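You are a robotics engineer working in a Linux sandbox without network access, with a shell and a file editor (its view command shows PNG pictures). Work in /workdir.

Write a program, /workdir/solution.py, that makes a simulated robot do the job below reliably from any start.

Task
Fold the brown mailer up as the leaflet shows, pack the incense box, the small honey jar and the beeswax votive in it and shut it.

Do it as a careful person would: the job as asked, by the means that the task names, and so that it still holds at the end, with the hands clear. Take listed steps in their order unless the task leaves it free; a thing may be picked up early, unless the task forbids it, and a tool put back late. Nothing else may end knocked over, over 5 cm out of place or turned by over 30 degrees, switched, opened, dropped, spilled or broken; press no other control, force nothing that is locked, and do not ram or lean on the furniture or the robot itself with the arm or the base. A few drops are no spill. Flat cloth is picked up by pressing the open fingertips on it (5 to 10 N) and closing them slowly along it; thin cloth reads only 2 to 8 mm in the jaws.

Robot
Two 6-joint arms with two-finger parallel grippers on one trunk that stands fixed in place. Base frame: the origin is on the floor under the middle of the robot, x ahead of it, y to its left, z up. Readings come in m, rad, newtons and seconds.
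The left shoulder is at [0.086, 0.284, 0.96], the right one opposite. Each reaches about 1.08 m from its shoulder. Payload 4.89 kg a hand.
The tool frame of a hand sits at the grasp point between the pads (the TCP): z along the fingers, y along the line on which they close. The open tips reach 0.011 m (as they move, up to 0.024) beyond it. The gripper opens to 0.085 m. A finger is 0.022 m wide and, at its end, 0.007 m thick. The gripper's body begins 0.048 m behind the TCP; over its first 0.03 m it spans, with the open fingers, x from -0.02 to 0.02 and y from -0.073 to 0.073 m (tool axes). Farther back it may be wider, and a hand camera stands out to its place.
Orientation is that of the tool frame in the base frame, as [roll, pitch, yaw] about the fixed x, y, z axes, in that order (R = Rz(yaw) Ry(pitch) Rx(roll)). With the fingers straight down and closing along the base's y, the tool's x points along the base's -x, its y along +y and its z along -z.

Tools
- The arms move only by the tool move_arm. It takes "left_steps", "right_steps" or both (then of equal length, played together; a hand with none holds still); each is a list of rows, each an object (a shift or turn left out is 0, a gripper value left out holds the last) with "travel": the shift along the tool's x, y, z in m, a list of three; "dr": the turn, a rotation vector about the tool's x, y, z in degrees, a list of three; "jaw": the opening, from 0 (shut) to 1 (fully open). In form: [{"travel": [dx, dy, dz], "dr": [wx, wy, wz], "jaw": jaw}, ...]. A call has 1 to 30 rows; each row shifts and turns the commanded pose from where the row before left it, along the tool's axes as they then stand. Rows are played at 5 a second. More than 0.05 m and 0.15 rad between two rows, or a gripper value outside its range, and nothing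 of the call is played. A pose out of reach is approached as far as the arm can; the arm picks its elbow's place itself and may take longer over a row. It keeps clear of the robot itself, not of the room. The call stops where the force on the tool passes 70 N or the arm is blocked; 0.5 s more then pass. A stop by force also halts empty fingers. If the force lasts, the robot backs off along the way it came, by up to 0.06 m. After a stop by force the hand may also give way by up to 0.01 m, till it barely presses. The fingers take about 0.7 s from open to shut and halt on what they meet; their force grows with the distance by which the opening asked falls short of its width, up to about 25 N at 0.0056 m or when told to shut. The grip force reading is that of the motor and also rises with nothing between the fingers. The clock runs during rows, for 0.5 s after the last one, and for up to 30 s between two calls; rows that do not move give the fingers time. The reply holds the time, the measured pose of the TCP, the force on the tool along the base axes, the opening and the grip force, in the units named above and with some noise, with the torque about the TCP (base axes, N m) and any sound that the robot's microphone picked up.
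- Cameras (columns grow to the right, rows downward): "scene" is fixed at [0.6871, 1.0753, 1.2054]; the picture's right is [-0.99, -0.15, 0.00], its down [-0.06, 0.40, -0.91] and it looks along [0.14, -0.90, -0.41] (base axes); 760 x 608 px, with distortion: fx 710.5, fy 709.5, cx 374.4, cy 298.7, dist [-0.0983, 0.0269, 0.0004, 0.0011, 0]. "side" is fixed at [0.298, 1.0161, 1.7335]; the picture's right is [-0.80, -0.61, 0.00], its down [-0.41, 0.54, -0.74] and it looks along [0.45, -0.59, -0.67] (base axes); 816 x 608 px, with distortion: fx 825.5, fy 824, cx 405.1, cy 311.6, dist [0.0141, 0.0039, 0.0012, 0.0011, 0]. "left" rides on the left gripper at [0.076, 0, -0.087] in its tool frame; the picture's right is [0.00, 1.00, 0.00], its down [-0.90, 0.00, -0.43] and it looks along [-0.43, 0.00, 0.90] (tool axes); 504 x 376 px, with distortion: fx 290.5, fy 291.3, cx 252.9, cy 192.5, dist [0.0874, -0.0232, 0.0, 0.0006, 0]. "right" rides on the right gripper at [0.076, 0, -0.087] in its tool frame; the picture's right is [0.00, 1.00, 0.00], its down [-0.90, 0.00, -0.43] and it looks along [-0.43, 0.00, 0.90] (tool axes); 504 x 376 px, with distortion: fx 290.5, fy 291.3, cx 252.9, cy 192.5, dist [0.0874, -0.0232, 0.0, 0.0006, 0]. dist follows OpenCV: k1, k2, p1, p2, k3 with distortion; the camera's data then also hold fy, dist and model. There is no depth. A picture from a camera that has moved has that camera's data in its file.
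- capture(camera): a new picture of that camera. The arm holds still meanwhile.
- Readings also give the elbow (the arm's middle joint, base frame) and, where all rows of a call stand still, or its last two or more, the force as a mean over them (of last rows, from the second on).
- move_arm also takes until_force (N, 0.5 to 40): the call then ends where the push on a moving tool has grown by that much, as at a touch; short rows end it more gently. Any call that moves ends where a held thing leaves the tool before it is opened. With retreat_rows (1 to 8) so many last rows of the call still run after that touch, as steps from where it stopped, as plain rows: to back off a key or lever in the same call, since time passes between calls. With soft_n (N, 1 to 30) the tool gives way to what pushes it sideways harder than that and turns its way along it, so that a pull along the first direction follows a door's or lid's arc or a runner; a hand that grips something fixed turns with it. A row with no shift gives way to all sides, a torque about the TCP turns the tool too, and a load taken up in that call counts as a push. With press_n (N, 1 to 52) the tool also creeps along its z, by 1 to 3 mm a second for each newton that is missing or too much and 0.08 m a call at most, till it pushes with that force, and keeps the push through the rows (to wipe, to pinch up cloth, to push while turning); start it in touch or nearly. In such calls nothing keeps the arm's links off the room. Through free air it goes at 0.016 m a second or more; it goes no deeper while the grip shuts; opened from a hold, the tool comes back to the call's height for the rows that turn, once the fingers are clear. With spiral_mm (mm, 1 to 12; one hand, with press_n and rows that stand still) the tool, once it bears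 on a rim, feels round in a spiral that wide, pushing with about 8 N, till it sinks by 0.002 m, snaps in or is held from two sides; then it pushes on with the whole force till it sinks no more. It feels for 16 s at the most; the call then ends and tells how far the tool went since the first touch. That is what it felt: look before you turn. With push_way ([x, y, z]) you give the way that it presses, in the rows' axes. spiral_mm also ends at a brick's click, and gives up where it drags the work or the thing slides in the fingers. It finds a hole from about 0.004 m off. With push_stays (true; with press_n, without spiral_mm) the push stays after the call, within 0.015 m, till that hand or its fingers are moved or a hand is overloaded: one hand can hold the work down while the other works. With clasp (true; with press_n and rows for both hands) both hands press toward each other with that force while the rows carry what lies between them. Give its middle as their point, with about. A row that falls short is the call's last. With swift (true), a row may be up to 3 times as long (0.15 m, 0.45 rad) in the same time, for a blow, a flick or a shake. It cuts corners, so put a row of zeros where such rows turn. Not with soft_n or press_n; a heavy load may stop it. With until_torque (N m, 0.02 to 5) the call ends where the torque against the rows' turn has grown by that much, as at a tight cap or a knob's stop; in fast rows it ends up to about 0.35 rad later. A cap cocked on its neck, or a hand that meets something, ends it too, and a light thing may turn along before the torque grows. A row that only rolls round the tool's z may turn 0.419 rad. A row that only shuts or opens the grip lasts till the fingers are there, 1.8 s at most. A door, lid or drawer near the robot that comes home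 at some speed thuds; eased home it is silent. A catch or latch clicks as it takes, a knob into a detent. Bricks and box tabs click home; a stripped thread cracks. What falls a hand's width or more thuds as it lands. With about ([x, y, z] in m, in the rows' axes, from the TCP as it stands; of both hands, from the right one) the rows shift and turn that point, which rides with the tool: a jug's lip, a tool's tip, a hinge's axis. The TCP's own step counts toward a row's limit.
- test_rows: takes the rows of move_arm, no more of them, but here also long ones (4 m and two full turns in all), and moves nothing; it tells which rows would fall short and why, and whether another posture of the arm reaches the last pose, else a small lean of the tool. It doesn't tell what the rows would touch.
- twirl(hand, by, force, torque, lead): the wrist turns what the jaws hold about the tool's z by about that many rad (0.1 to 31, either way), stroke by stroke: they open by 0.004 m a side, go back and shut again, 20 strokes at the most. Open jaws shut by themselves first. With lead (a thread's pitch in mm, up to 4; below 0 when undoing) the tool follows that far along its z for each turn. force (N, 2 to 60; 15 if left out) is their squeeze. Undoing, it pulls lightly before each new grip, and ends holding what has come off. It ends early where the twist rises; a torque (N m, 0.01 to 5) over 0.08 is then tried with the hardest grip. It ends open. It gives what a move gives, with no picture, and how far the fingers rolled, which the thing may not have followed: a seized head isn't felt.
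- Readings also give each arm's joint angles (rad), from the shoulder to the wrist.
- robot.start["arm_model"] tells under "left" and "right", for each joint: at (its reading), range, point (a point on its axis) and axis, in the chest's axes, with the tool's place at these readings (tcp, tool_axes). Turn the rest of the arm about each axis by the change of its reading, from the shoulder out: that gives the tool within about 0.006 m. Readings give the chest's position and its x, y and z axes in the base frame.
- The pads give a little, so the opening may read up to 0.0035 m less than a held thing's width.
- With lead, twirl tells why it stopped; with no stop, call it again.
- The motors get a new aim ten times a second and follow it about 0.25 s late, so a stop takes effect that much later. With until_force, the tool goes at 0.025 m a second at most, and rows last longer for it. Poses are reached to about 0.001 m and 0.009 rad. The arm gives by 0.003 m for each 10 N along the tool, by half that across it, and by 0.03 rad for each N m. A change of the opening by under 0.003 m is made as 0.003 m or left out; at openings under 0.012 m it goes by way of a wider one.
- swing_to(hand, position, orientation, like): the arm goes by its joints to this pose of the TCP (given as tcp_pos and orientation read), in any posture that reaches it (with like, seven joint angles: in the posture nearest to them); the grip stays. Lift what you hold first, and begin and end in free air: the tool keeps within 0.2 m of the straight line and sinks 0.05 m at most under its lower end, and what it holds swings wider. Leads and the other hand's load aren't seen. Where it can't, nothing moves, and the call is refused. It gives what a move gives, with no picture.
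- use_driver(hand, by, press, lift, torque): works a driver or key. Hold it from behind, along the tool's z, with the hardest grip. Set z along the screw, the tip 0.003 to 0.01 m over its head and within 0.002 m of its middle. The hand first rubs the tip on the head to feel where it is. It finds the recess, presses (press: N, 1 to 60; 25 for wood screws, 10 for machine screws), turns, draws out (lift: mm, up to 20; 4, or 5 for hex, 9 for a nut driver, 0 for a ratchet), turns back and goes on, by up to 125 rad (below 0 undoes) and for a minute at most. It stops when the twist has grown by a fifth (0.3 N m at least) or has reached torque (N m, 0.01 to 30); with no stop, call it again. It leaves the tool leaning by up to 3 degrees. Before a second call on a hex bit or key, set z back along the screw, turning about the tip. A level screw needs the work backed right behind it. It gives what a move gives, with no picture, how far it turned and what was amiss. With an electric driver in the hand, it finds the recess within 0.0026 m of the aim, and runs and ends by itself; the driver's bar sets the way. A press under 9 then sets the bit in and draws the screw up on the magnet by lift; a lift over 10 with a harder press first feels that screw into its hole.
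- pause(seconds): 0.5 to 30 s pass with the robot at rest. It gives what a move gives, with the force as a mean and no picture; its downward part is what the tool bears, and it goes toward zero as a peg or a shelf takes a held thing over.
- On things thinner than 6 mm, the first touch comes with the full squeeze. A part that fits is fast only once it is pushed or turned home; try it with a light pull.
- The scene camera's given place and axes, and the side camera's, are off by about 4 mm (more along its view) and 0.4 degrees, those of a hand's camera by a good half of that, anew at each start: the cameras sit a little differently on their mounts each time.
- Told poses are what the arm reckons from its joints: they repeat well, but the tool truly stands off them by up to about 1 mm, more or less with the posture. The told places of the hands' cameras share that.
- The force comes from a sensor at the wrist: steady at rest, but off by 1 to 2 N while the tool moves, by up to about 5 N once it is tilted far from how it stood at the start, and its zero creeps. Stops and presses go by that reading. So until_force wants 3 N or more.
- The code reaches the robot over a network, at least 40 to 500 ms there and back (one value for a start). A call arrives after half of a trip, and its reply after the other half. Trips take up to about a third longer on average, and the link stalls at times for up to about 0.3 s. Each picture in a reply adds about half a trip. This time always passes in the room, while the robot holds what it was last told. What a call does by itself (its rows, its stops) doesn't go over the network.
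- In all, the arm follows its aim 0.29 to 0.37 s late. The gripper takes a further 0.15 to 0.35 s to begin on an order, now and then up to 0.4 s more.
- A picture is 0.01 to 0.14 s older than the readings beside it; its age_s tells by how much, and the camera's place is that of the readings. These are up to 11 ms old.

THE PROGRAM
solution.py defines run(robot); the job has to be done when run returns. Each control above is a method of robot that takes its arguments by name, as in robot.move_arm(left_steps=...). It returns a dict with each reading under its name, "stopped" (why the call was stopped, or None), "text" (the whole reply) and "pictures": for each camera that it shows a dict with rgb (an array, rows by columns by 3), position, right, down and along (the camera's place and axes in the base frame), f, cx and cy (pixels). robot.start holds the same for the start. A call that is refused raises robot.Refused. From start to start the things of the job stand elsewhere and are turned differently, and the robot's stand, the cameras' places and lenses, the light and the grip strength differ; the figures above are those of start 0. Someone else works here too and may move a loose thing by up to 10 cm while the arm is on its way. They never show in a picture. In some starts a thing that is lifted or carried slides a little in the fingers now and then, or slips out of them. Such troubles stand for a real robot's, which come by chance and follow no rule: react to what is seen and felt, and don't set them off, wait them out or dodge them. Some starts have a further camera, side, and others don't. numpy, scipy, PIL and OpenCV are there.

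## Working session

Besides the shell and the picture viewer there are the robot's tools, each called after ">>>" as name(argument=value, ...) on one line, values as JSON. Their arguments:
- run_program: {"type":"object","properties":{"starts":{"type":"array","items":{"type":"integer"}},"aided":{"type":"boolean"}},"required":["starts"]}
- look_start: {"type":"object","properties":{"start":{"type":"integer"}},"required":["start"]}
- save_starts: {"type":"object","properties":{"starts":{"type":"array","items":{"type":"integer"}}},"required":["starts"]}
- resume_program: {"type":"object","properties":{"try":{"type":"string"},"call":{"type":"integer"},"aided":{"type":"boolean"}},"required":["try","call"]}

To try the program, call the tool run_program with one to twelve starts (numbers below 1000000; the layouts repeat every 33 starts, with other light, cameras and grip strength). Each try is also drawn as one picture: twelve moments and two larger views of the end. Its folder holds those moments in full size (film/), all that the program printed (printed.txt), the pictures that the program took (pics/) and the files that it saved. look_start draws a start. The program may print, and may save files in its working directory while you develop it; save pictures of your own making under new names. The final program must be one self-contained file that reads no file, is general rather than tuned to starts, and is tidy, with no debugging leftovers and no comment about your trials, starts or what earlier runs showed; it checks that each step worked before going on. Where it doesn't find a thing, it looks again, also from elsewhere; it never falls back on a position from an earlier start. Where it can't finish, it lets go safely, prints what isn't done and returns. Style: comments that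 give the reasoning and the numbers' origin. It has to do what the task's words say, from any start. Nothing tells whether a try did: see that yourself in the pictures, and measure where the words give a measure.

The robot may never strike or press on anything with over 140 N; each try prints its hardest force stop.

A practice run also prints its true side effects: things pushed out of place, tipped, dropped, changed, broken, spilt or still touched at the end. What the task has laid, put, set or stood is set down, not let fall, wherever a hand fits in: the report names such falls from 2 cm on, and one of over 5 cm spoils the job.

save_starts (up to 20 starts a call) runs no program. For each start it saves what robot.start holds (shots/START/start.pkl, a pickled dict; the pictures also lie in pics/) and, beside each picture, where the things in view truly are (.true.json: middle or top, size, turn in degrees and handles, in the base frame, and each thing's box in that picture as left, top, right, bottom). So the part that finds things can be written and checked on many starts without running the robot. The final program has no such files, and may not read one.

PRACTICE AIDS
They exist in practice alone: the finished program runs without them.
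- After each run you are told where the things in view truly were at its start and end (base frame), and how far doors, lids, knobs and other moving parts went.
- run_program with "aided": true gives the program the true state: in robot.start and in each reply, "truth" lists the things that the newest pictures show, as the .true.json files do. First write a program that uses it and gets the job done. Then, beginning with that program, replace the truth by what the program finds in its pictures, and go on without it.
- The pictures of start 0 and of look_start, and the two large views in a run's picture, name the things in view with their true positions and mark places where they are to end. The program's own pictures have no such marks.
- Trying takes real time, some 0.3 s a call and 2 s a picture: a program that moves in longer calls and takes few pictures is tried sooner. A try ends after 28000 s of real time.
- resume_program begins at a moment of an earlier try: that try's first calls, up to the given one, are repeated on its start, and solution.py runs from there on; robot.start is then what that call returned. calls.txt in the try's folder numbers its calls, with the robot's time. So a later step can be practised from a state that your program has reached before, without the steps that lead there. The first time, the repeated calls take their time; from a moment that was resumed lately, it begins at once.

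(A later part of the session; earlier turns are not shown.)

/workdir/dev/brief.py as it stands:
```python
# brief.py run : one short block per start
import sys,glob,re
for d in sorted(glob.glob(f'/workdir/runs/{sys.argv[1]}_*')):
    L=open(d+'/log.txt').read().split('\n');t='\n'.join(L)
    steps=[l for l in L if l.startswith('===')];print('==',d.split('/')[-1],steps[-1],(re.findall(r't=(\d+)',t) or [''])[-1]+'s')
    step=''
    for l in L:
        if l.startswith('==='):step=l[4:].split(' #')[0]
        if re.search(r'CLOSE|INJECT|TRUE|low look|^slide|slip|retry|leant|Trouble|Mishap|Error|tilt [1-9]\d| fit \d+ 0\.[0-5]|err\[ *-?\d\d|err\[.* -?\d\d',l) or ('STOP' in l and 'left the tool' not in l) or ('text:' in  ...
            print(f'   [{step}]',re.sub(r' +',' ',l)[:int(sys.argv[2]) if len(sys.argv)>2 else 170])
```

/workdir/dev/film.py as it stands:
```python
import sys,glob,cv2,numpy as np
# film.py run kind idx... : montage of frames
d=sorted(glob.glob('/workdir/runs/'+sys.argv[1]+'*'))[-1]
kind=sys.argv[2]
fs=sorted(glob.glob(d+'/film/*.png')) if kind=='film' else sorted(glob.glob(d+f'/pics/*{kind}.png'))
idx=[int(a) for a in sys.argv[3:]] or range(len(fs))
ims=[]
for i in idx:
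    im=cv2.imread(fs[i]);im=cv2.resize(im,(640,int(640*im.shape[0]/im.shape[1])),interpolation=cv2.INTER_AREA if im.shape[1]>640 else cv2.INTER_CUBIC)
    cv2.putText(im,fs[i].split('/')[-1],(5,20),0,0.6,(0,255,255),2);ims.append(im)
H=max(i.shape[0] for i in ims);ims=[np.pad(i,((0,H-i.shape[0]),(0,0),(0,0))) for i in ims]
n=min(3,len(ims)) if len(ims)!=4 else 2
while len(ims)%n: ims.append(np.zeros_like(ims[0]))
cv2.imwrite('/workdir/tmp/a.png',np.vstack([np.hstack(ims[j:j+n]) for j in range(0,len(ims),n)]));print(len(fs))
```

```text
truly, at the end (base frame, m): brown mailer middle [0.701, 0.1, 0.741], turned -91.0 degrees; incense box middle [0.703, 0.04, 0.756], turned 178.0 degrees; brown mailer inside top [0.705, 0.1, 0.743], turned -91.0 degrees; small honey jar middle [0.69, 0.148, 0.762], turned 10.0 degrees; beeswax votive middle [0.72, 0.099, 0.76], turned 170.0 degrees; brown mailer right wall top middle [0.7, 0.0, 0.803], turned to 81.7 degrees (shut 90.0, open 0.0); brown mailer left wall top middle [0.703, 0.2, 0.803], turned to 80.8 degrees (shut 90.0, open 0.0); brown mailer right front ear middle [0.67, 0.0, 0.771], turned to 89.5 degrees (shut 90.0, open 0.0); brown mailer left front ear middle [0.673, 0.2, 0.771], turned to 89.5 degrees (shut 90.0, open 0.0); brown mailer right outer wall middle [0.7, -0.004, 0.772], turned to 89.6 degrees (shut 90.0, open 0.0); brown mailer left outer wall middle [0.703, 0.203, 0.772], turned to 89.6 degrees (shut 90.0, open 0.0); brown mailer right inner wall middle [0.7, 0.003, 0.774], turned to 97.5 degrees (shut 90.0, open 0.0); brown mailer right lid wing middle [0.701, 0.007, 0.778], turned to 89.0 degrees (shut 90.0, open 0.0); brown mailer left inner wall middle [0.703, 0.196, 0.774], turned to 98.5 degrees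 (shut 90.0, open 0.0); brown mailer left lid wing middle [0.704, 0.192, 0.778], turned to 89.0 degrees (shut 90.0, open 0.0); brown mailer right back ear middle [0.729, -0.001, 0.77], turned to 89.5 degrees (shut 90.0, open 0.0)
truly, parts that move: brown mailer left inner wall turns from 90 (shut) to 0 (open) degrees: 0 at the start, 0 to 109.4 on the way, 98.5 at the end; brown mailer left wall top turns from 90 (shut) to 0 (open) degrees: 0 at the start, 0 to 96.5 on the way, 80.8 at the end; brown mailer left outer wall turns from 90 (shut) to 0 (open) degrees: -0 at the start, -0.1 to 90.4 on the way, 89.6 at the end; brown mailer left back ear turns from 90 (shut) to 0 (open) degrees: 0 at the start, -78.8 to 157.8 on the way, 89.5 at the end; brown mailer left front ear turns from 90 (shut) to 0 (open) degrees: -0 at the start, -78.8 to 153.1 on the way, 89.5 at the end; brown mailer left lid wing turns from 90 (shut) to 0 (open) degrees: 0 at the start, 0 to 168.2 on the way, 89 at the end; brown mailer right front ear turns from 90 (shut) to 0 (open) degrees: -0 at the start, -78.8 to 152.8 on the way, 89.5 at the end; brown mailer back wall turns from 90 (shut) to 0 (open) degrees: -0 at the start, -0 to 163.2 on the way, 91.3 at the end

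start 75: the program ran to its end; ended at 843 s after 368 calls; force stops 0; side effects: none; picture: runs/049_start75/film.png
truly, at the start (base frame, m): brown mailer middle [0.768, 0.264, 0.741], turned -116.0 degrees; incense box middle [0.943, -0.101, 0.753], turned 73.0 degrees; brown mailer inside top [0.772, 0.262, 0.743], turned -116.0 degrees; small honey jar middle [0.744, 0.605, 0.759], turned -161.0 degrees; beeswax votive middle [0.916, 0.564, 0.756], turned 44.0 degrees; brown mailer right inner wall middle [0.679, 0.084, 0.741], turned to 0.0 degrees (shut 90.0, open 0.0); brown mailer right wall top middle [0.694, 0.114, 0.741], turned to 0.0 degrees (shut 90.0, open 0.0); brown mailer right outer wall middle [0.709, 0.144, 0.741], turned to -0.0 degrees (shut 90.0, open 0.0); brown mailer right front ear middle [0.641, 0.19, 0.741], turned to -0.0 degrees (shut 90.0, open 0.0); brown mailer front wall middle [0.694, 0.301, 0.741], turned to -0.0 degrees (shut 90.0, open 0.0); brown mailer right back ear middle [0.787, 0.118, 0.741], turned to 0.0 degrees (shut 90.0, open 0.0); brown mailer left front ear middle [0.749, 0.411, 0.741], turned to -0.0 degrees (shut 90.0, open 0.0); brown mailer right lid wing middle [0.865, 0.089, 0.741], turned to 0.0 degrees (shut 90.0, open 0.0)
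truly, at the end (base frame, m): brown mailer middle [0.701, 0.096, 0.741], turned -90.0 degrees; incense box middle [0.706, 0.037, 0.756], turned 0.0 degrees; brown mailer inside top [0.705, 0.096, 0.743], turned -90.0 degrees; small honey jar middle [0.69, 0.146, 0.762], turned 160.0 degrees; beeswax votive middle [0.72, 0.096, 0.76], turned 25.0 degrees; brown mailer right wall top middle [0.701, -0.004, 0.803], turned to 82.0 degrees (shut 90.0, open 0.0); brown mailer left wall top middle [0.701, 0.196, 0.803], turned to 82.8 degrees (shut 90.0, open 0.0); brown mailer right front ear middle [0.671, -0.004, 0.771], turned to 89.5 degrees (shut 90.0, open 0.0); brown mailer left front ear middle [0.671, 0.196, 0.771], turned to 89.5 degrees (shut 90.0, open 0.0); brown mailer right outer wall middle [0.701, -0.008, 0.772], turned to 89.6 degrees (shut 90.0, open 0.0); brown mailer right lid wing middle [0.702, 0.003, 0.778], turned to 89.0 degrees (shut 90.0, open 0.0); brown mailer right inner wall middle [0.701, -0.001, 0.773], turned to 97.3 degrees (shut 90.0, open 0.0); brown mailer left outer wall middle [0.701, 0.199, 0.772], turned to 89.6 degrees (shut 90.0, open 0.0); brown mailer left lid wing middle [0.702, 0.188, 0.778], turned to 89.0 degrees (shut 90.0, open 0.0); brown mailer left inner wall middle [0.701, 0.192, 0.773], turned to 96.5 degrees (shut 90.0, open 0.0); brown mailer right back ear middle [0.73, -0.004, 0.77], turned to 89.5 degrees (shut 90.0, open 0.0)
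truly, parts that move: brown mailer right inner wall turns from 90 (shut) to 0 (open) degrees: 0 at the start, 0 to 104 on the way, 97.3 at the end; brown mailer right wall top turns from 90 (shut) to 0 (open) degrees: 0 at the start, 0 to 98.6 on the way, 82 at the end; brown mailer right outer wall turns from 90 (shut) to 0 (open) degrees: -0 at the start, -0 to 90.4 on the way, 89.6 at the end; brown mailer right front ear turns from 90 (shut) to 0 (open) degrees: -0 at the start, -78.8 to 154.5 on the way, 89.5 at the end; brown mailer front wall turns from 90 (shut) to 0 (open) degrees: -0 at the start, -0 to 163.3 on the way, 89.2 at the end; brown mailer right back ear turns from 90 (shut) to 0 (open) degrees: 0 at the start, -78.8 to 155.1 on the way, 89.5 at the end; brown mailer left front ear turns from 90 (shut) to 0 (open) degrees: -0 at the start, -78.8 to 151.4 on the way, 89.5 at the end; brown mailer right lid wing turns from 90 (shut) to 0 (open) degrees: 0 at the start, 0 to 165.4 on the way, 89 at the end

start 76: the program ran to its end; ended at 785 s after 358 calls; force stops 0; side effects: none; picture: runs/049_start76/film.png
truly, at the start (base frame, m): brown mailer middle [0.759, 0.183, 0.741], turned -77.0 degrees; incense box middle [0.911, -0.086, 0.753], turned 54.0 degrees; brown mailer inside top [0.763, 0.184, 0.743], turned -77.0 degrees; small honey jar middle [1.006, 0.472, 0.759], turned -72.0 degrees; beeswax votive middle [0.9, 0.545, 0.756], turned -18.0 degrees; brown mailer left front ear middle [0.652, 0.284, 0.741], turned to -0.0 degrees (shut 90.0, open 0.0); brown mailer left inner wall middle [0.714, 0.379, 0.741], turned to 0.0 degrees (shut 90.0, open 0.0); brown mailer left wall top middle [0.722,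 0.347, 0.741], turned to 0.0 degrees (shut 90.0, open 0.0); brown mailer left outer wall middle [0.729, 0.314, 0.741], turned to -0.0 degrees (shut 90.0, open 0.0); brown mailer right front ear middle [0.708, 0.045, 0.741], turned to -0.0 degrees (shut 90.0, open 0.0); brown mailer front wall middle [0.679, 0.164, 0.741], turned to -0.0 degrees (shut 90.0, open 0.0); brown mailer right inner wall middle [0.805, -0.013, 0.741], turned to 0.0 degrees (shut 90.0, open 0.0); brown mailer right wall top middle [0.797, 0.019, 0.741], turned to 0.0 degrees (shut 90.0, open 0.0); brown mailer left back ear middle [0.811, 0.321, 0.741], turned to 0.0 degrees (shut 90.0, open 0.0); brown mailer right outer wall middle [0.79, 0.052, 0.741], turned to -0.0 degrees (shut 90.0, open 0.0)
truly, at the end (base frame, m): brown mailer middle [0.698, 0.099, 0.741], turned -90.0 degrees; incense box middle [0.699, 0.039, 0.756], turned 0.0 degrees; brown mailer inside top [0.702, 0.099, 0.743], turned -90.0 degrees; small honey jar middle [0.686, 0.147, 0.762], turned -81.0 degrees; beeswax votive middle [0.719, 0.099, 0.76], turned -37.0 degrees; brown mailer right wall top middle [0.698, -0.002, 0.803], turned to 81.3 degrees (shut 90.0, open 0.0); brown mailer left wall top middle [0.698, 0.199, 0.803], turned to 82.1 degrees (shut 90.0, open 0.0); brown mailer right front ear middle [0.669, -0.002, 0.771], turned to 89.5 degrees (shut 90.0, open 0.0); brown mailer left front ear middle [0.668, 0.199, 0.771], turned to 89.5 degrees (shut 90.0, open 0.0); brown mailer right outer wall middle [0.699, -0.005, 0.772], turned to 89.6 degrees (shut 90.0, open 0.0); brown mailer left outer wall middle [0.698, 0.202, 0.772], turned to 89.6 degrees (shut 90.0, open 0.0); brown mailer right inner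 wall middle [0.698, 0.002, 0.774], turned to 97.9 degrees (shut 90.0, open 0.0); brown mailer right lid wing middle [0.7, 0.006, 0.778], turned to 89.0 degrees (shut 90.0, open 0.0); brown mailer left inner wall middle [0.698, 0.195, 0.773], turned to 97.2 degrees (shut 90.0, open 0.0); brown mailer left lid wing middle [0.7, 0.191, 0.778], turned to 89.0 degrees (shut 90.0, open 0.0); brown mailer right back ear middle [0.727, -0.002, 0.77], turned to 89.5 degrees (shut 90.0, open 0.0)
truly, parts that move: brown mailer left front ear turns from 90 (shut) to 0 (open) degrees: -0 at the start, -78.8 to 151.5 on the way, 89.5 at the end; brown mailer left inner wall turns from 90 (shut) to 0 (open) degrees: 0 at the start, 0 to 108.5 on the way, 97.2 at the end; brown mailer left wall top turns from 90 (shut) to 0 (open) degrees: 0 at the start, 0 to 92.3 on the way, 82.1 at the end; brown mailer left outer wall turns from 90 (shut) to 0 (open) degrees: -0 at the start, -0.1 to 90.3 on the way, 89.6 at the end; brown mailer right front ear turns from 90 (shut) to 0 (open) degrees: -0 at the start, -78.8 to 153.5 on the way, 89.5 at the end; brown mailer front wall turns from 90 (shut) to 0 (open) degrees: -0 at the start, -0 to 163.3 on the way, 89.3 at the end; brown mailer right inner wall turns from 90 (shut) to 0 (open) degrees: 0 at the start, 0 to 109.3 on the way, 97.9 at the end; brown mailer right wall top turns from 90 (shut) to 0 (open) degrees: 0 at the start, 0 to 98.7 on the way, 81.3 at the end

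start 78: the program ran to its end; ended at 756 s after 351 calls; force stops 0; side effects: none; picture: runs/049_start78/film.png
truly, at the start (base frame, m): brown mailer middle [0.805, 0.223, 0.741], turned -70.0 degrees; incense box middle [0.896, -0.136, 0.753], turned -26.0 degrees; brown mailer inside top [0.809, 0.225, 0.743], turned -70.0 degrees; small honey jar middle [0.807, 0.544, 0.759], turned 115.0 degrees; beeswax votive middle [0.915, 0.471, 0.756], turned -76.0 degrees; brown mailer left inner wall middle [0.738, 0.413, 0.741], turned to 0.0 degrees (shut 90.0, open 0.0); brown mailer left front ear middle [0.687, 0.312, 0.741], turned to -0.0 degrees (shut 90.0, open 0.0); brown mailer left wall top middle [0.749, 0.381, 0.741], turned to 0.0 degrees (shut 90.0, open 0.0); brown mailer left outer wall middle [0.76, 0.35, 0.741], turned to -0.0 degrees (shut 90.0, open 0.0); brown mailer right front ear middle [0.77, 0.08, 0.741], turned to -0.0 degrees (shut 90.0, open 0.0); brown mailer front wall middle [0.728, 0.196, 0.741], turned to -0.0 degrees (shut 90.0, open 0.0); brown mailer left back ear middle [0.841, 0.367, 0.741], turned to 0.0 degrees (shut 90.0, open 0.0)
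truly, at the end (base frame, m): brown mailer middle [0.701, 0.097, 0.741], turned -91.0 degrees; incense box middle [0.702, 0.038, 0.756], turned -3.0 degrees; brown mailer inside top [0.705, 0.097, 0.743], turned -91.0 degrees; small honey jar middle [0.688, 0.147, 0.762], turned 95.0 degrees; beeswax votive middle [0.72, 0.096, 0.76], turned -86.0 degrees; brown mailer right wall top middle [0.699, -0.003, 0.803], turned to 82.7 degrees (shut 90.0, open 0.0); brown mailer left wall top middle [0.703, 0.198, 0.803], turned to 83.5 degrees (shut 90.0, open 0.0); brown mailer right front ear middle [0.67, -0.002, 0.771], turned to 89.5 degrees (shut 90.0, open 0.0); brown mailer left front ear middle [0.673, 0.198, 0.771], turned to 89.5 degrees (shut 90.0, open 0.0); brown mailer right outer wall middle [0.699, -0.006, 0.772], turned to 89.6 degrees (shut 90.0, open 0.0); brown mailer right lid wing middle [0.701, 0.005, 0.778], turned to 89.3 degrees (shut 90.0, open 0.0); brown mailer right inner wall middle [0.699, 0.001, 0.773], turned to 96.5 degrees (shut 90.0, open 0.0); brown mailer left outer wall middle [0.703, 0.201, 0.772], turned to 89.6 degrees (shut 90.0, open 0.0); brown mailer left lid wing middle [0.704, 0.19, 0.778], turned to 89.0 degrees (shut 90.0, open 0.0); brown mailer left inner wall middle [0.702, 0.194, 0.773], turned to 95.7 degrees (shut 90.0, open 0.0); brown mailer right back ear middle [0.728, -0.003, 0.77], turned to 89.5 degrees (shut 90.0, open 0.0)
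truly, parts that move: brown mailer left inner wall turns from 90 (shut) to 0 (open) degrees: 0 at the start, 0 to 110.4 on the way, 95.7 at the end; brown mailer left front ear turns from 90 (shut) to 0 (open) degrees: -0 at the start, -78.8 to 155.6 on the way, 89.5 at the end; brown mailer left wall top turns from 90 (shut) to 0 (open) degrees: 0 at the start, 0 to 97.1 on the way, 83.5 at the end; brown mailer left outer wall turns from 90 (shut) to 0 (open) degrees: -0 at the start, -0.1 to 90.4 on the way, 89.6 at the end; brown mailer right front ear turns from 90 (shut) to 0 (open) degrees: -0 at the start, -78.8 to 153.6 on the way, 89.5 at the end; brown mailer front wall turns from 90 (shut) to 0 (open) degrees: -0 at the start, -0 to 163.4 on the way, 89.3 at the end; brown mailer left back ear turns from 90 (shut) to 0 (open) degrees: 0 at the start, -78.8 to 154.2 on the way, 89.5 at the end; brown mailer right inner wall turns from 90 (shut) to 0 (open) degrees: 0 at the start, 0 to 106.6 on the way, 96.5 at the end

start 79: the program ran to its end; ended at 856 s after 370 calls; force stops 0; side effects: none; picture: runs/049_start79/film.png
truly, at the start (base frame, m): brown mailer middle [0.703, 0.104, 0.741], turned -103.0 degrees; incense box middle [0.795, -0.184, 0.753], turned 128.0 degrees; brown mailer inside top [0.707, 0.103, 0.743], turned -103.0 degrees; small honey jar middle [0.866, 0.457, 0.759], turned -13.0 degrees; beeswax votive middle [0.921, 0.298, 0.756], turned -118.0 degrees; brown mailer right inner wall middle [0.659, -0.093, 0.741], turned to 0.0 degrees (shut 90.0, open 0.0); brown mailer right front ear middle [0.597, 0.001, 0.741], turned to -0.0 degrees (shut 90.0, open 0.0); brown mailer right wall top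 middle [0.667, -0.06, 0.741], turned to 0.0 degrees (shut 90.0, open 0.0); brown mailer right outer wall middle [0.674, -0.027, 0.741], turned to -0.0 degrees (shut 90.0, open 0.0); brown mailer right back ear middle [0.756, -0.034, 0.741], turned to 0.0 degrees (shut 90.0, open 0.0); brown mailer front wall middle [0.622, 0.122, 0.741], turned to -0.0 degrees (shut 90.0, open 0.0); brown mailer left front ear middle [0.65, 0.241, 0.741], turned to -0.0 degrees (shut 90.0, open 0.0); brown mailer left inner wall middle [0.747, 0.3, 0.741], turned to 0.0 degrees (shut 90.0, open 0.0); brown mailer left wall top middle [0.74, 0.267, 0.741], turned to 0.0 degrees (shut 90.0, open 0.0); brown mailer right lid wing middle [0.839, -0.044, 0.741], turned to 0.0 degrees (shut 90.0, open 0.0); brown mailer left outer wall middle [0.732, 0.234, 0.741], turned to -0.0 degrees (shut 90.0, open 0.0)
truly, at the end (base frame, m): brown mailer middle [0.702, 0.096, 0.741], turned -91.0 degrees; incense box middle [0.706, 0.037, 0.756], turned 178.0 degrees; brown mailer inside top [0.706, 0.096, 0.743], turned -91.0 degrees; small honey jar middle [0.691, 0.147, 0.762], turned -23.0 degrees; beeswax votive middle [0.722, 0.095, 0.76], turned -118.0 degrees; brown mailer right wall top middle [0.7, -0.004, 0.803], turned to 81.4 degrees (shut 90.0, open 0.0); brown mailer left wall top middle [0.704, 0.196, 0.803], turned to 82.0 degrees (shut 90.0, open 0.0); brown mailer right front ear middle [0.671, -0.003, 0.771], turned to 89.5 degrees (shut 90.0, open 0.0); brown mailer left front ear middle [0.674, 0.197, 0.771], turned to 89.5 degrees (shut 90.0, open 0.0); brown mailer right outer wall middle [0.7, -0.007, 0.772], turned to 89.6 degrees (shut 90.0, open 0.0); brown mailer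 right inner wall middle [0.7, 0.0, 0.774], turned to 97.9 degrees (shut 90.0, open 0.0); brown mailer right lid wing middle [0.702, 0.004, 0.778], turned to 89.0 degrees (shut 90.0, open 0.0); brown mailer left outer wall middle [0.704, 0.2, 0.772], turned to 89.6 degrees (shut 90.0, open 0.0); brown mailer left inner wall middle [0.704, 0.193, 0.773], turned to 97.3 degrees (shut 90.0, open 0.0); brown mailer left lid wing middle [0.705, 0.189, 0.778], turned to 89.0 degrees (shut 90.0, open 0.0); brown mailer right back ear middle [0.729, -0.004, 0.77], turned to 89.5 degrees (shut 90.0, open 0.0)
truly, parts that move: brown mailer right inner wall turns from 90 (shut) to 0 (open) degrees: 0 at the start, 0 to 105.5 on the way, 97.9 at the end; brown mailer right front ear turns from 90 (shut) to 0 (open) degrees: -0 at the start, -78.7 to 152.4 on the way, 89.5 at the end; brown mailer right wall top turns from 90 (shut) to 0 (open) degrees: 0 at the start, 0 to 99 on the way, 81.4 at the end; brown mailer right outer wall turns from 90 (shut) to 0 (open) degrees: -0 at the start, -0 to 90.3 on the way, 89.6 at the end; brown mailer right back ear turns from 90 (shut) to 0 (open) degrees: 0 at the start, -78.8 to 156.9 on the way, 89.5 at the end; brown mailer front wall turns from 90 (shut) to 0 (open) degrees: -0 at the start, -0 to 163 on the way, 89.3 at the end; brown mailer left front ear turns from 90 (shut) to 0 (open) degrees: -0 at the start, -78.7 to 149.9 on the way, 89.5 at the end; brown mailer left inner wall turns from 90 (shut) to 0 (open) degrees: 0 at the start, 0 to 110.1 on the way, 97.3 at the end
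```

```bash
cd /workdir; python3 dev/brief.py 049 150
```

```text
== 049_start66 === clear #8 455s
   [clear] retry after: the incense box didn't come between the fingers #16 t=33 box off(-3,-2,0) tilt 0 
   [clear]  text: 68.6 ['heard: crack']
   [clear] retry after: the incense box didn't come between the fingers #37 t=71 box off(-4,-1,1) tilt 0 
   [clear] retry after: the incense box didn't come between the fingers #58 t=109 box off(-4,-1,0) tilt 0 
   [clear] retry after: the incense box didn't come between the fingers #79 t=146 box off(-4,-1,1) tilt 0 
   [clear] retry after: the incense box didn't come between the fingers #100 t=184 box off(-4,-1,1) tilt 0 
   [clear] retry after: the incense box didn't come between the fingers #121 t=222 box off(-4,-1,1) tilt 0 
   [clear] retry after: the incense box didn't come between the fingers #142 t=260 box off(-3,-1,0) tilt 0 
   [clear] retry after: the incense box didn't come between the fingers #163 t=297 box off(-4,-1,1) tilt 0 
   [clear] retry after: the incense box didn't come between the fingers #184 t=335 box off(-4,-1,1) tilt 0 
   [clear] retry after: the incense box didn't come between the fingers #205 t=373 box off(-3,-1,0) tilt 0 
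   [clear] retry after: the incense box didn't come between the fingers #226 t=411 box off(-4,-1,1) tilt 0 
   [clear] retry after: the incense box didn't come between the fingers #247 t=448 box off(-4,-1,1) tilt 0 
   [clear]  raise Trouble(f"the goods couldn't be moved out of the way: {self.trouble}")
   [clear] <run_path>.Trouble: the goods couldn't be moved out of the way: the incense box didn't come between the fingers
== 049_start68 === END 742s
   [pack] refound incense box 0.98 #240 t=498 inc err[-0.1 -1. ] tilt 0 inc in[25. 2. 16.] yaw -90 tilt 0 hon err[-2. -4.4] tilt 0
   [pack] refound votive 0.67 #264 t=554 hon err[-2. -4.4] tilt 0 vot err[ 0. -0.8] tilt 0 vot in[ 0. 20. 20.] yaw 24 tilt 0
   [pack] refound honey jar 0.69 #280 t=591 hon err[-0.1 0.4] tilt 0 hon in[-50. -12. 22.] yaw -132 tilt 0
   [shut] low look 87.08188444964266 #345 t=742 
== 049_start70 === END 764s
   [pack] refound incense box 0.97 #247 t=522 inc err[0. 0.6] tilt 0 inc in[25. -0. 16.] yaw 91 tilt 0
   [pack] refound votive 0.67 #271 t=575 vot err[-0.3 0.1] tilt 0 vot in[-2. 20. 20.] yaw 110 tilt 0
   [pack] refound honey jar 0.66 #287 t=612 hon err[0.2 0.9] tilt 0 hon in[-50. -12. 22.] yaw 69 tilt 0
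   [shut] low look 86.66007588993698 #352 t=764 
== 049_start71 === END 810s
   [pack] refound incense box 0.96 #243 t=546 inc err[-0.7 0.8] tilt 0 inc in[24. 3. 16.] yaw -90 tilt 0
   [pack] refound votive 0.61 #267 t=606 vot err[-0.9 0.5] tilt 0 vot in[-1. 18. 20.] yaw -61 tilt 0
   [pack] refound honey jar 0.59 #283 t=645 hon err[-1. 0.7] tilt 0 hon in[-50. -12. 22.] yaw 71 tilt 0
   [shut] low look 87.07108778386589 #348 t=810 
== 049_start73 === END 745s
   [lay]  fit 599 0.59
   [pack] refound incense box 0.93 #249 t=506 inc err[0.1 0.1] tilt 0 inc in[23. 2. 16.] yaw -90 tilt 0
   [pack] refound votive 0.63 #273 t=559 vot err[-1. 0.] tilt 0 vot in[ 0. 19. 20.] yaw 167 tilt 0
   [pack] refound honey jar 0.67 #289 t=596 hon err[-0.9 1.2] tilt 0 hon in[-50. -11. 22.] yaw -178 tilt 0
   [shut] low look 88.2690766493206 #353 t=745 
== 049_start74 === END 770s
   [pack] refound incense box 0.90 #262 t=527 inc err[-0.5 -2. ] tilt 0 inc in[27. 2. 16.] yaw -90 tilt 0
   [pack] refound votive 0.66 #286 t=582 vot err[-0.2 -1.6] tilt 0 vot in[ 0. 18. 20.] yaw -99 tilt 0
   [pack] refound honey jar 0.41 #302 t=618 hon err[ 0. -0.7] tilt 0 hon in[-48. -11. 22.] yaw 101 tilt 0
   [shut] low look 86.7568204091557 #367 t=770 
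== 049_start75 === END 838s
   [lay]  fit 578 0.59
   [lay]  fit 578 0.59
   [pack] refound incense box 0.77 #249 t=553 inc err[0.2 0.7] tilt 0 inc in[28. 5. 16.] yaw 90 tilt 0
   [pack] refound votive 0.64 #273 t=612 vot err[-0.7 1.2] tilt 0 vot in[-1. 19. 20.] yaw 116 tilt 0
   [pack] slip #281 t=633 hon err[ 46. 263.2] tilt 0
   [pack] retry after: stopped in row 18 (left hand): the held thing left the tool; the commanded pose is now the measured one #283 t=637 
   [pack] refound honey jar 0.68 #304 t=678 hon err[-1.2 1.6] tilt 0 hon in[-50. -10. 22.] yaw -110 tilt 0
   [shut] low look 86.86144389818098 #367 t=838 
== 049_start76 === END 780s
   [pack] refound incense box 0.81 #249 t=526 inc err[ 0.1 -0.3] tilt 0 inc in[25. -0. 16.] yaw 90 tilt 0
   [pack] refound votive 0.58 #273 t=583 vot err[-0.8 -0.8] tilt 0 vot in[-1. 20. 20.] yaw 53 tilt 0
   [pack] refound honey jar 0.63 #289 t=621 hon err[-1.7 0.1] tilt 0 hon in[-49. -11. 22.] yaw 9 tilt 0
   [shut] low look 86.37203022125163 #357 t=780 
== 049_start78 === END 752s
   [pack] refound incense box 0.90 #244 t=508 inc err[0.6 1.4] tilt 0 inc in[24. 2. 16.] yaw 90 tilt 0 hon err[4.4 0.3] tilt 0
   [pack] refound votive 0.62 #268 t=563 hon err[4.4 0.3] tilt 0 vot err[1.4 0.5] tilt 0 vot in[ 0. 19. 20.] yaw 5 tilt 0
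   [pack] refound honey jar 0.66 #284 t=600 inc in[60. 2. 16.] yaw 88 tilt 0 hon err[0.6 1.8] tilt 0 hon in[-49. -13. 22.] yaw -174 tilt 0
   [shut] low look 92.08399161053445 #350 t=752 
== 049_start79 === END 851s
   [pack] refound incense box 0.86 #265 t=592 inc err[0.4 0.8] tilt 0 inc in[26. 5. 16.] yaw -91 tilt 0
   [pack] refound votive 0.62 #289 t=651 vot err[0.8 0.5] tilt 0 vot in[ 1. 20. 20.] yaw -26 tilt 0
   [pack] refound honey jar 0.62 #305 t=689 hon err[0.1 0.4] tilt 0 hon in[-51. -12. 22.] yaw 68 tilt 0
   [shut] low look 87.26617044262697 #369 t=851 
```

```bash
cd /workdir; head -24 runs/049_start66/log.txt | cut -c1-210; grep -A3 -B3 "^slip" runs/049_start75/log.txt | cut -c1-200; ls runs/049_start66/pics | head -14 | tr '\n' ' '; python3 dev/film.py 049_start66 right 3 4 5 6
```

```text
=== find #0
found 0.74 #8 t=10 (767,173,-115) err(2.7,1.5,-0.1) z=736.5 edge=598 [0. 0. 0. 0. 0. 0.] [0. 0. 0. 0. 0. 0.] inc err[ 4.6 -0.1] tilt 0 hon err[2.5 5.4] tilt 0 vot err[3.6 5.9] tilt 0
=== clear #8
park incense box Grasp(hand='right', toward=np.float64(148.26104255422342), lean=10, width=42.0, gap=70.0) at [ 698.  -240.   736.5] #8 t=10 box off(-3,-2,0) tilt 0 
close look at incense box 0.88 #12 t=22 box off(-3,-2,0) tilt 0  inc err[ 2.8 -3.1] tilt 0
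gripped incense box #15 t=30 box off(-3,-2,0) tilt 0  | r F[0 0 0] e[0 0 0] g38.1
retry after: the incense box didn't come between the fingers #16 t=33 box off(-3,-2,0) tilt 0 
look #21 t=39 (768,172,-116) err(3.8,0.6,-0.5) 
refound incense box 0.73 #21 t=39 box off(-4,-1,1) tilt 0  inc err[ 4.1 -2.4] tilt 0 hon err[2.5 5.4] tilt 0 vot err[3.6 5.9] tilt 0
park incense box Grasp(hand='right', toward=np.float64(147.3576967822384), lean=10, width=42.0, gap=70.0) at [ 698.  -240.   736.5] #29 t=51 box off(-4,-1,1) tilt 0 
close look at incense box 0.71 #33 t=61 box off(-4,-1,1) tilt 0  inc err[ 2.3 -2.6] tilt 0
   text: 68.6 ['heard: crack']
gripped incense box #36 t=69 box off(-4,-1,1) tilt 0  | r F[0 0 0] e[-1  0  1] g37.5
retry after: the incense box didn't come between the fingers #37 t=71 box off(-4,-1,1) tilt 0 
look #42 t=77 (768,172,-115) err(3.8,0.7,-0.5) 
refound incense box 0.73 #42 t=77 box off(-4,-1,0) tilt 0  inc err[ 3.5 -2.9] tilt 0 hon err[2.5 5.4] tilt 0 vot err[3.6 5.9] tilt 0
park incense box Grasp(hand='right', toward=np.float64(147.73587830674796), lean=10, width=42.0, gap=70.0) at [ 698.  -240.   736.5] #50 t=88 box off(-4,-1,0) tilt 0 
close look at incense box 0.83 #54 t=98 box off(-4,-1,0) tilt 0  inc err[ 3.9 -4.9] tilt 0
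gripped incense box #57 t=106 box off(-4,-1,0) tilt 0  | r F[1 0 1] e[-1  0  0] g38.1
retry after: the incense box didn't come between the fingers #58 t=109 box off(-4,-1,0) tilt 0 
look #63 t=115 (768,172,-116) err(3.7,0.8,-0.5) 
refound incense box 0.80 #63 t=115 box off(-4,-1,1) tilt 0  inc err[ 4.  -2.1] tilt 0 hon err[2.5 5.4] tilt 0 vot err[3.6 5.9] tilt 0
park incense box Grasp(hand='right', toward=np.float64(145.51665019028707), lean=10, width=42.0, gap=70.0) at [ 698.  -240.   736.5] #71 t=126 box off(-4,-1,1) tilt 0 
close look at incense box 0.84 #75 t=136 box off(-4,-1,1) tilt 0  inc err[ 5.1 -4.6] tilt 0
gripped honey jar #280 t=629  | l F[0 0 1] e[-1  1 -1] g45.2
pack honey jar Grasp(hand='left', toward=-150.0, lean=10.0, width=46.0, gap=74.0) #280 t=629 
   STOP: 633.2 stopped in row 18 (left hand): the held thing left the tool ['attempt', 'pack', '_carry', 'carry']
slip #281 t=633  hon err[ 46.  263.2] tilt 0
retry after: stopped in row 18 (left hand): the held thing left the tool; the commanded pose is now the measured one #283 t=637 
look #288 t=643 (699,96,-90) err(-0.7,1.1,0.1) Ltop=90/83 Linner=90/96 Rtop=90/82 Rinner=90/97
refound honey jar 0.85 #288 t=643  hon err[-0.3  0.5] tilt 0
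000_left.json 000_left.png 000_right.json 000_right.png 000_scene.json 000_scene.png 000_side.json 000_side.png 003_left.json 003_left.png 004_right.json 004_right.png 008_left.json 008_left.png 49
```

View /workdir/tmp/a.png

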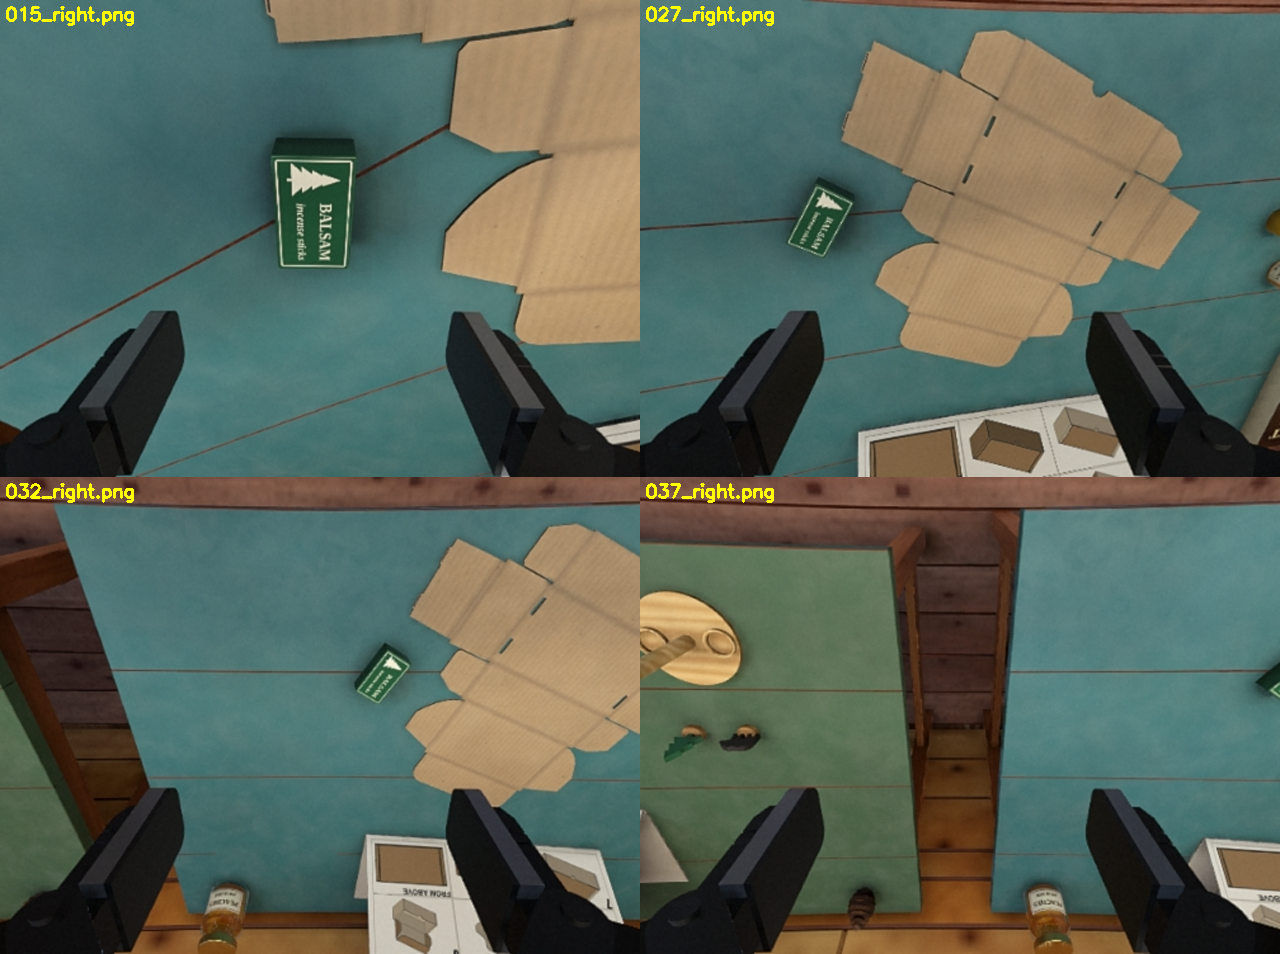

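```bash
cd /workdir && ls && wc -l dev/*.py && cat dev/b.sh
```

```text
__pycache__
dev
pics
runs
shots
solution.py
start0
tmp
    10 dev/brief.py
    25 dev/cam.py
   116 dev/chk.py
   289 dev/core.py
   125 dev/dbg.py
     1 dev/e0.py
    24 dev/e1.py
    16 dev/e10.py
    12 dev/e11.py
    22 dev/e12.py
    14 dev/e13.py
    10 dev/e14.py
    11 dev/e15.py
     6 dev/e16.py
    34 dev/e2.py
    25 dev/e20.py
    19 dev/e21.py
    12 dev/e3.py
    38 dev/e4.py
    21 dev/e5.py
     7 dev/e6.py
    21 dev/e7.py
    24 dev/e8.py
    10 dev/e9.py
    14 dev/film.py
   754 dev/job.py
   566 dev/job_041.py
   700 dev/job_043.py
   725 dev/job_044.py
   312 dev/job_old.py
    26 dev/kin0.py
     6 dev/last4.py
    93 dev/lib0.py
   147 dev/poses.py
     9 dev/rec.py
   391 dev/see.py
   391 dev/see_043.py
  5026 total
#!/bin/bash
# b.sh [until-step] [run_dir step]: build the practice version, optionally to resume at a step of an earlier run
cd /workdir; cat dev/{core,see,poses,job,chk,dbg}.py > solution.py
[ -n "$1" ] && [ "$1" != - ] && echo "UNTIL='$1'" >> solution.py
[ -n "$2" ] && python3 -c "
import json,sys
s=[s for s in json.load(open('runs/$2/states.json')) if s['step']=='$3'][-1];print('resume $2 call',s['call'],file=sys.stderr);print('RESUME=',repr(s))" >> solution.py
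[ -n "$CHECK" ] && echo "CHECK=True" >> solution.py
[ -n "$INJECT" ] && echo "INJECT=$INJECT" >> solution.py
python3 -m py_compile solution.py
```

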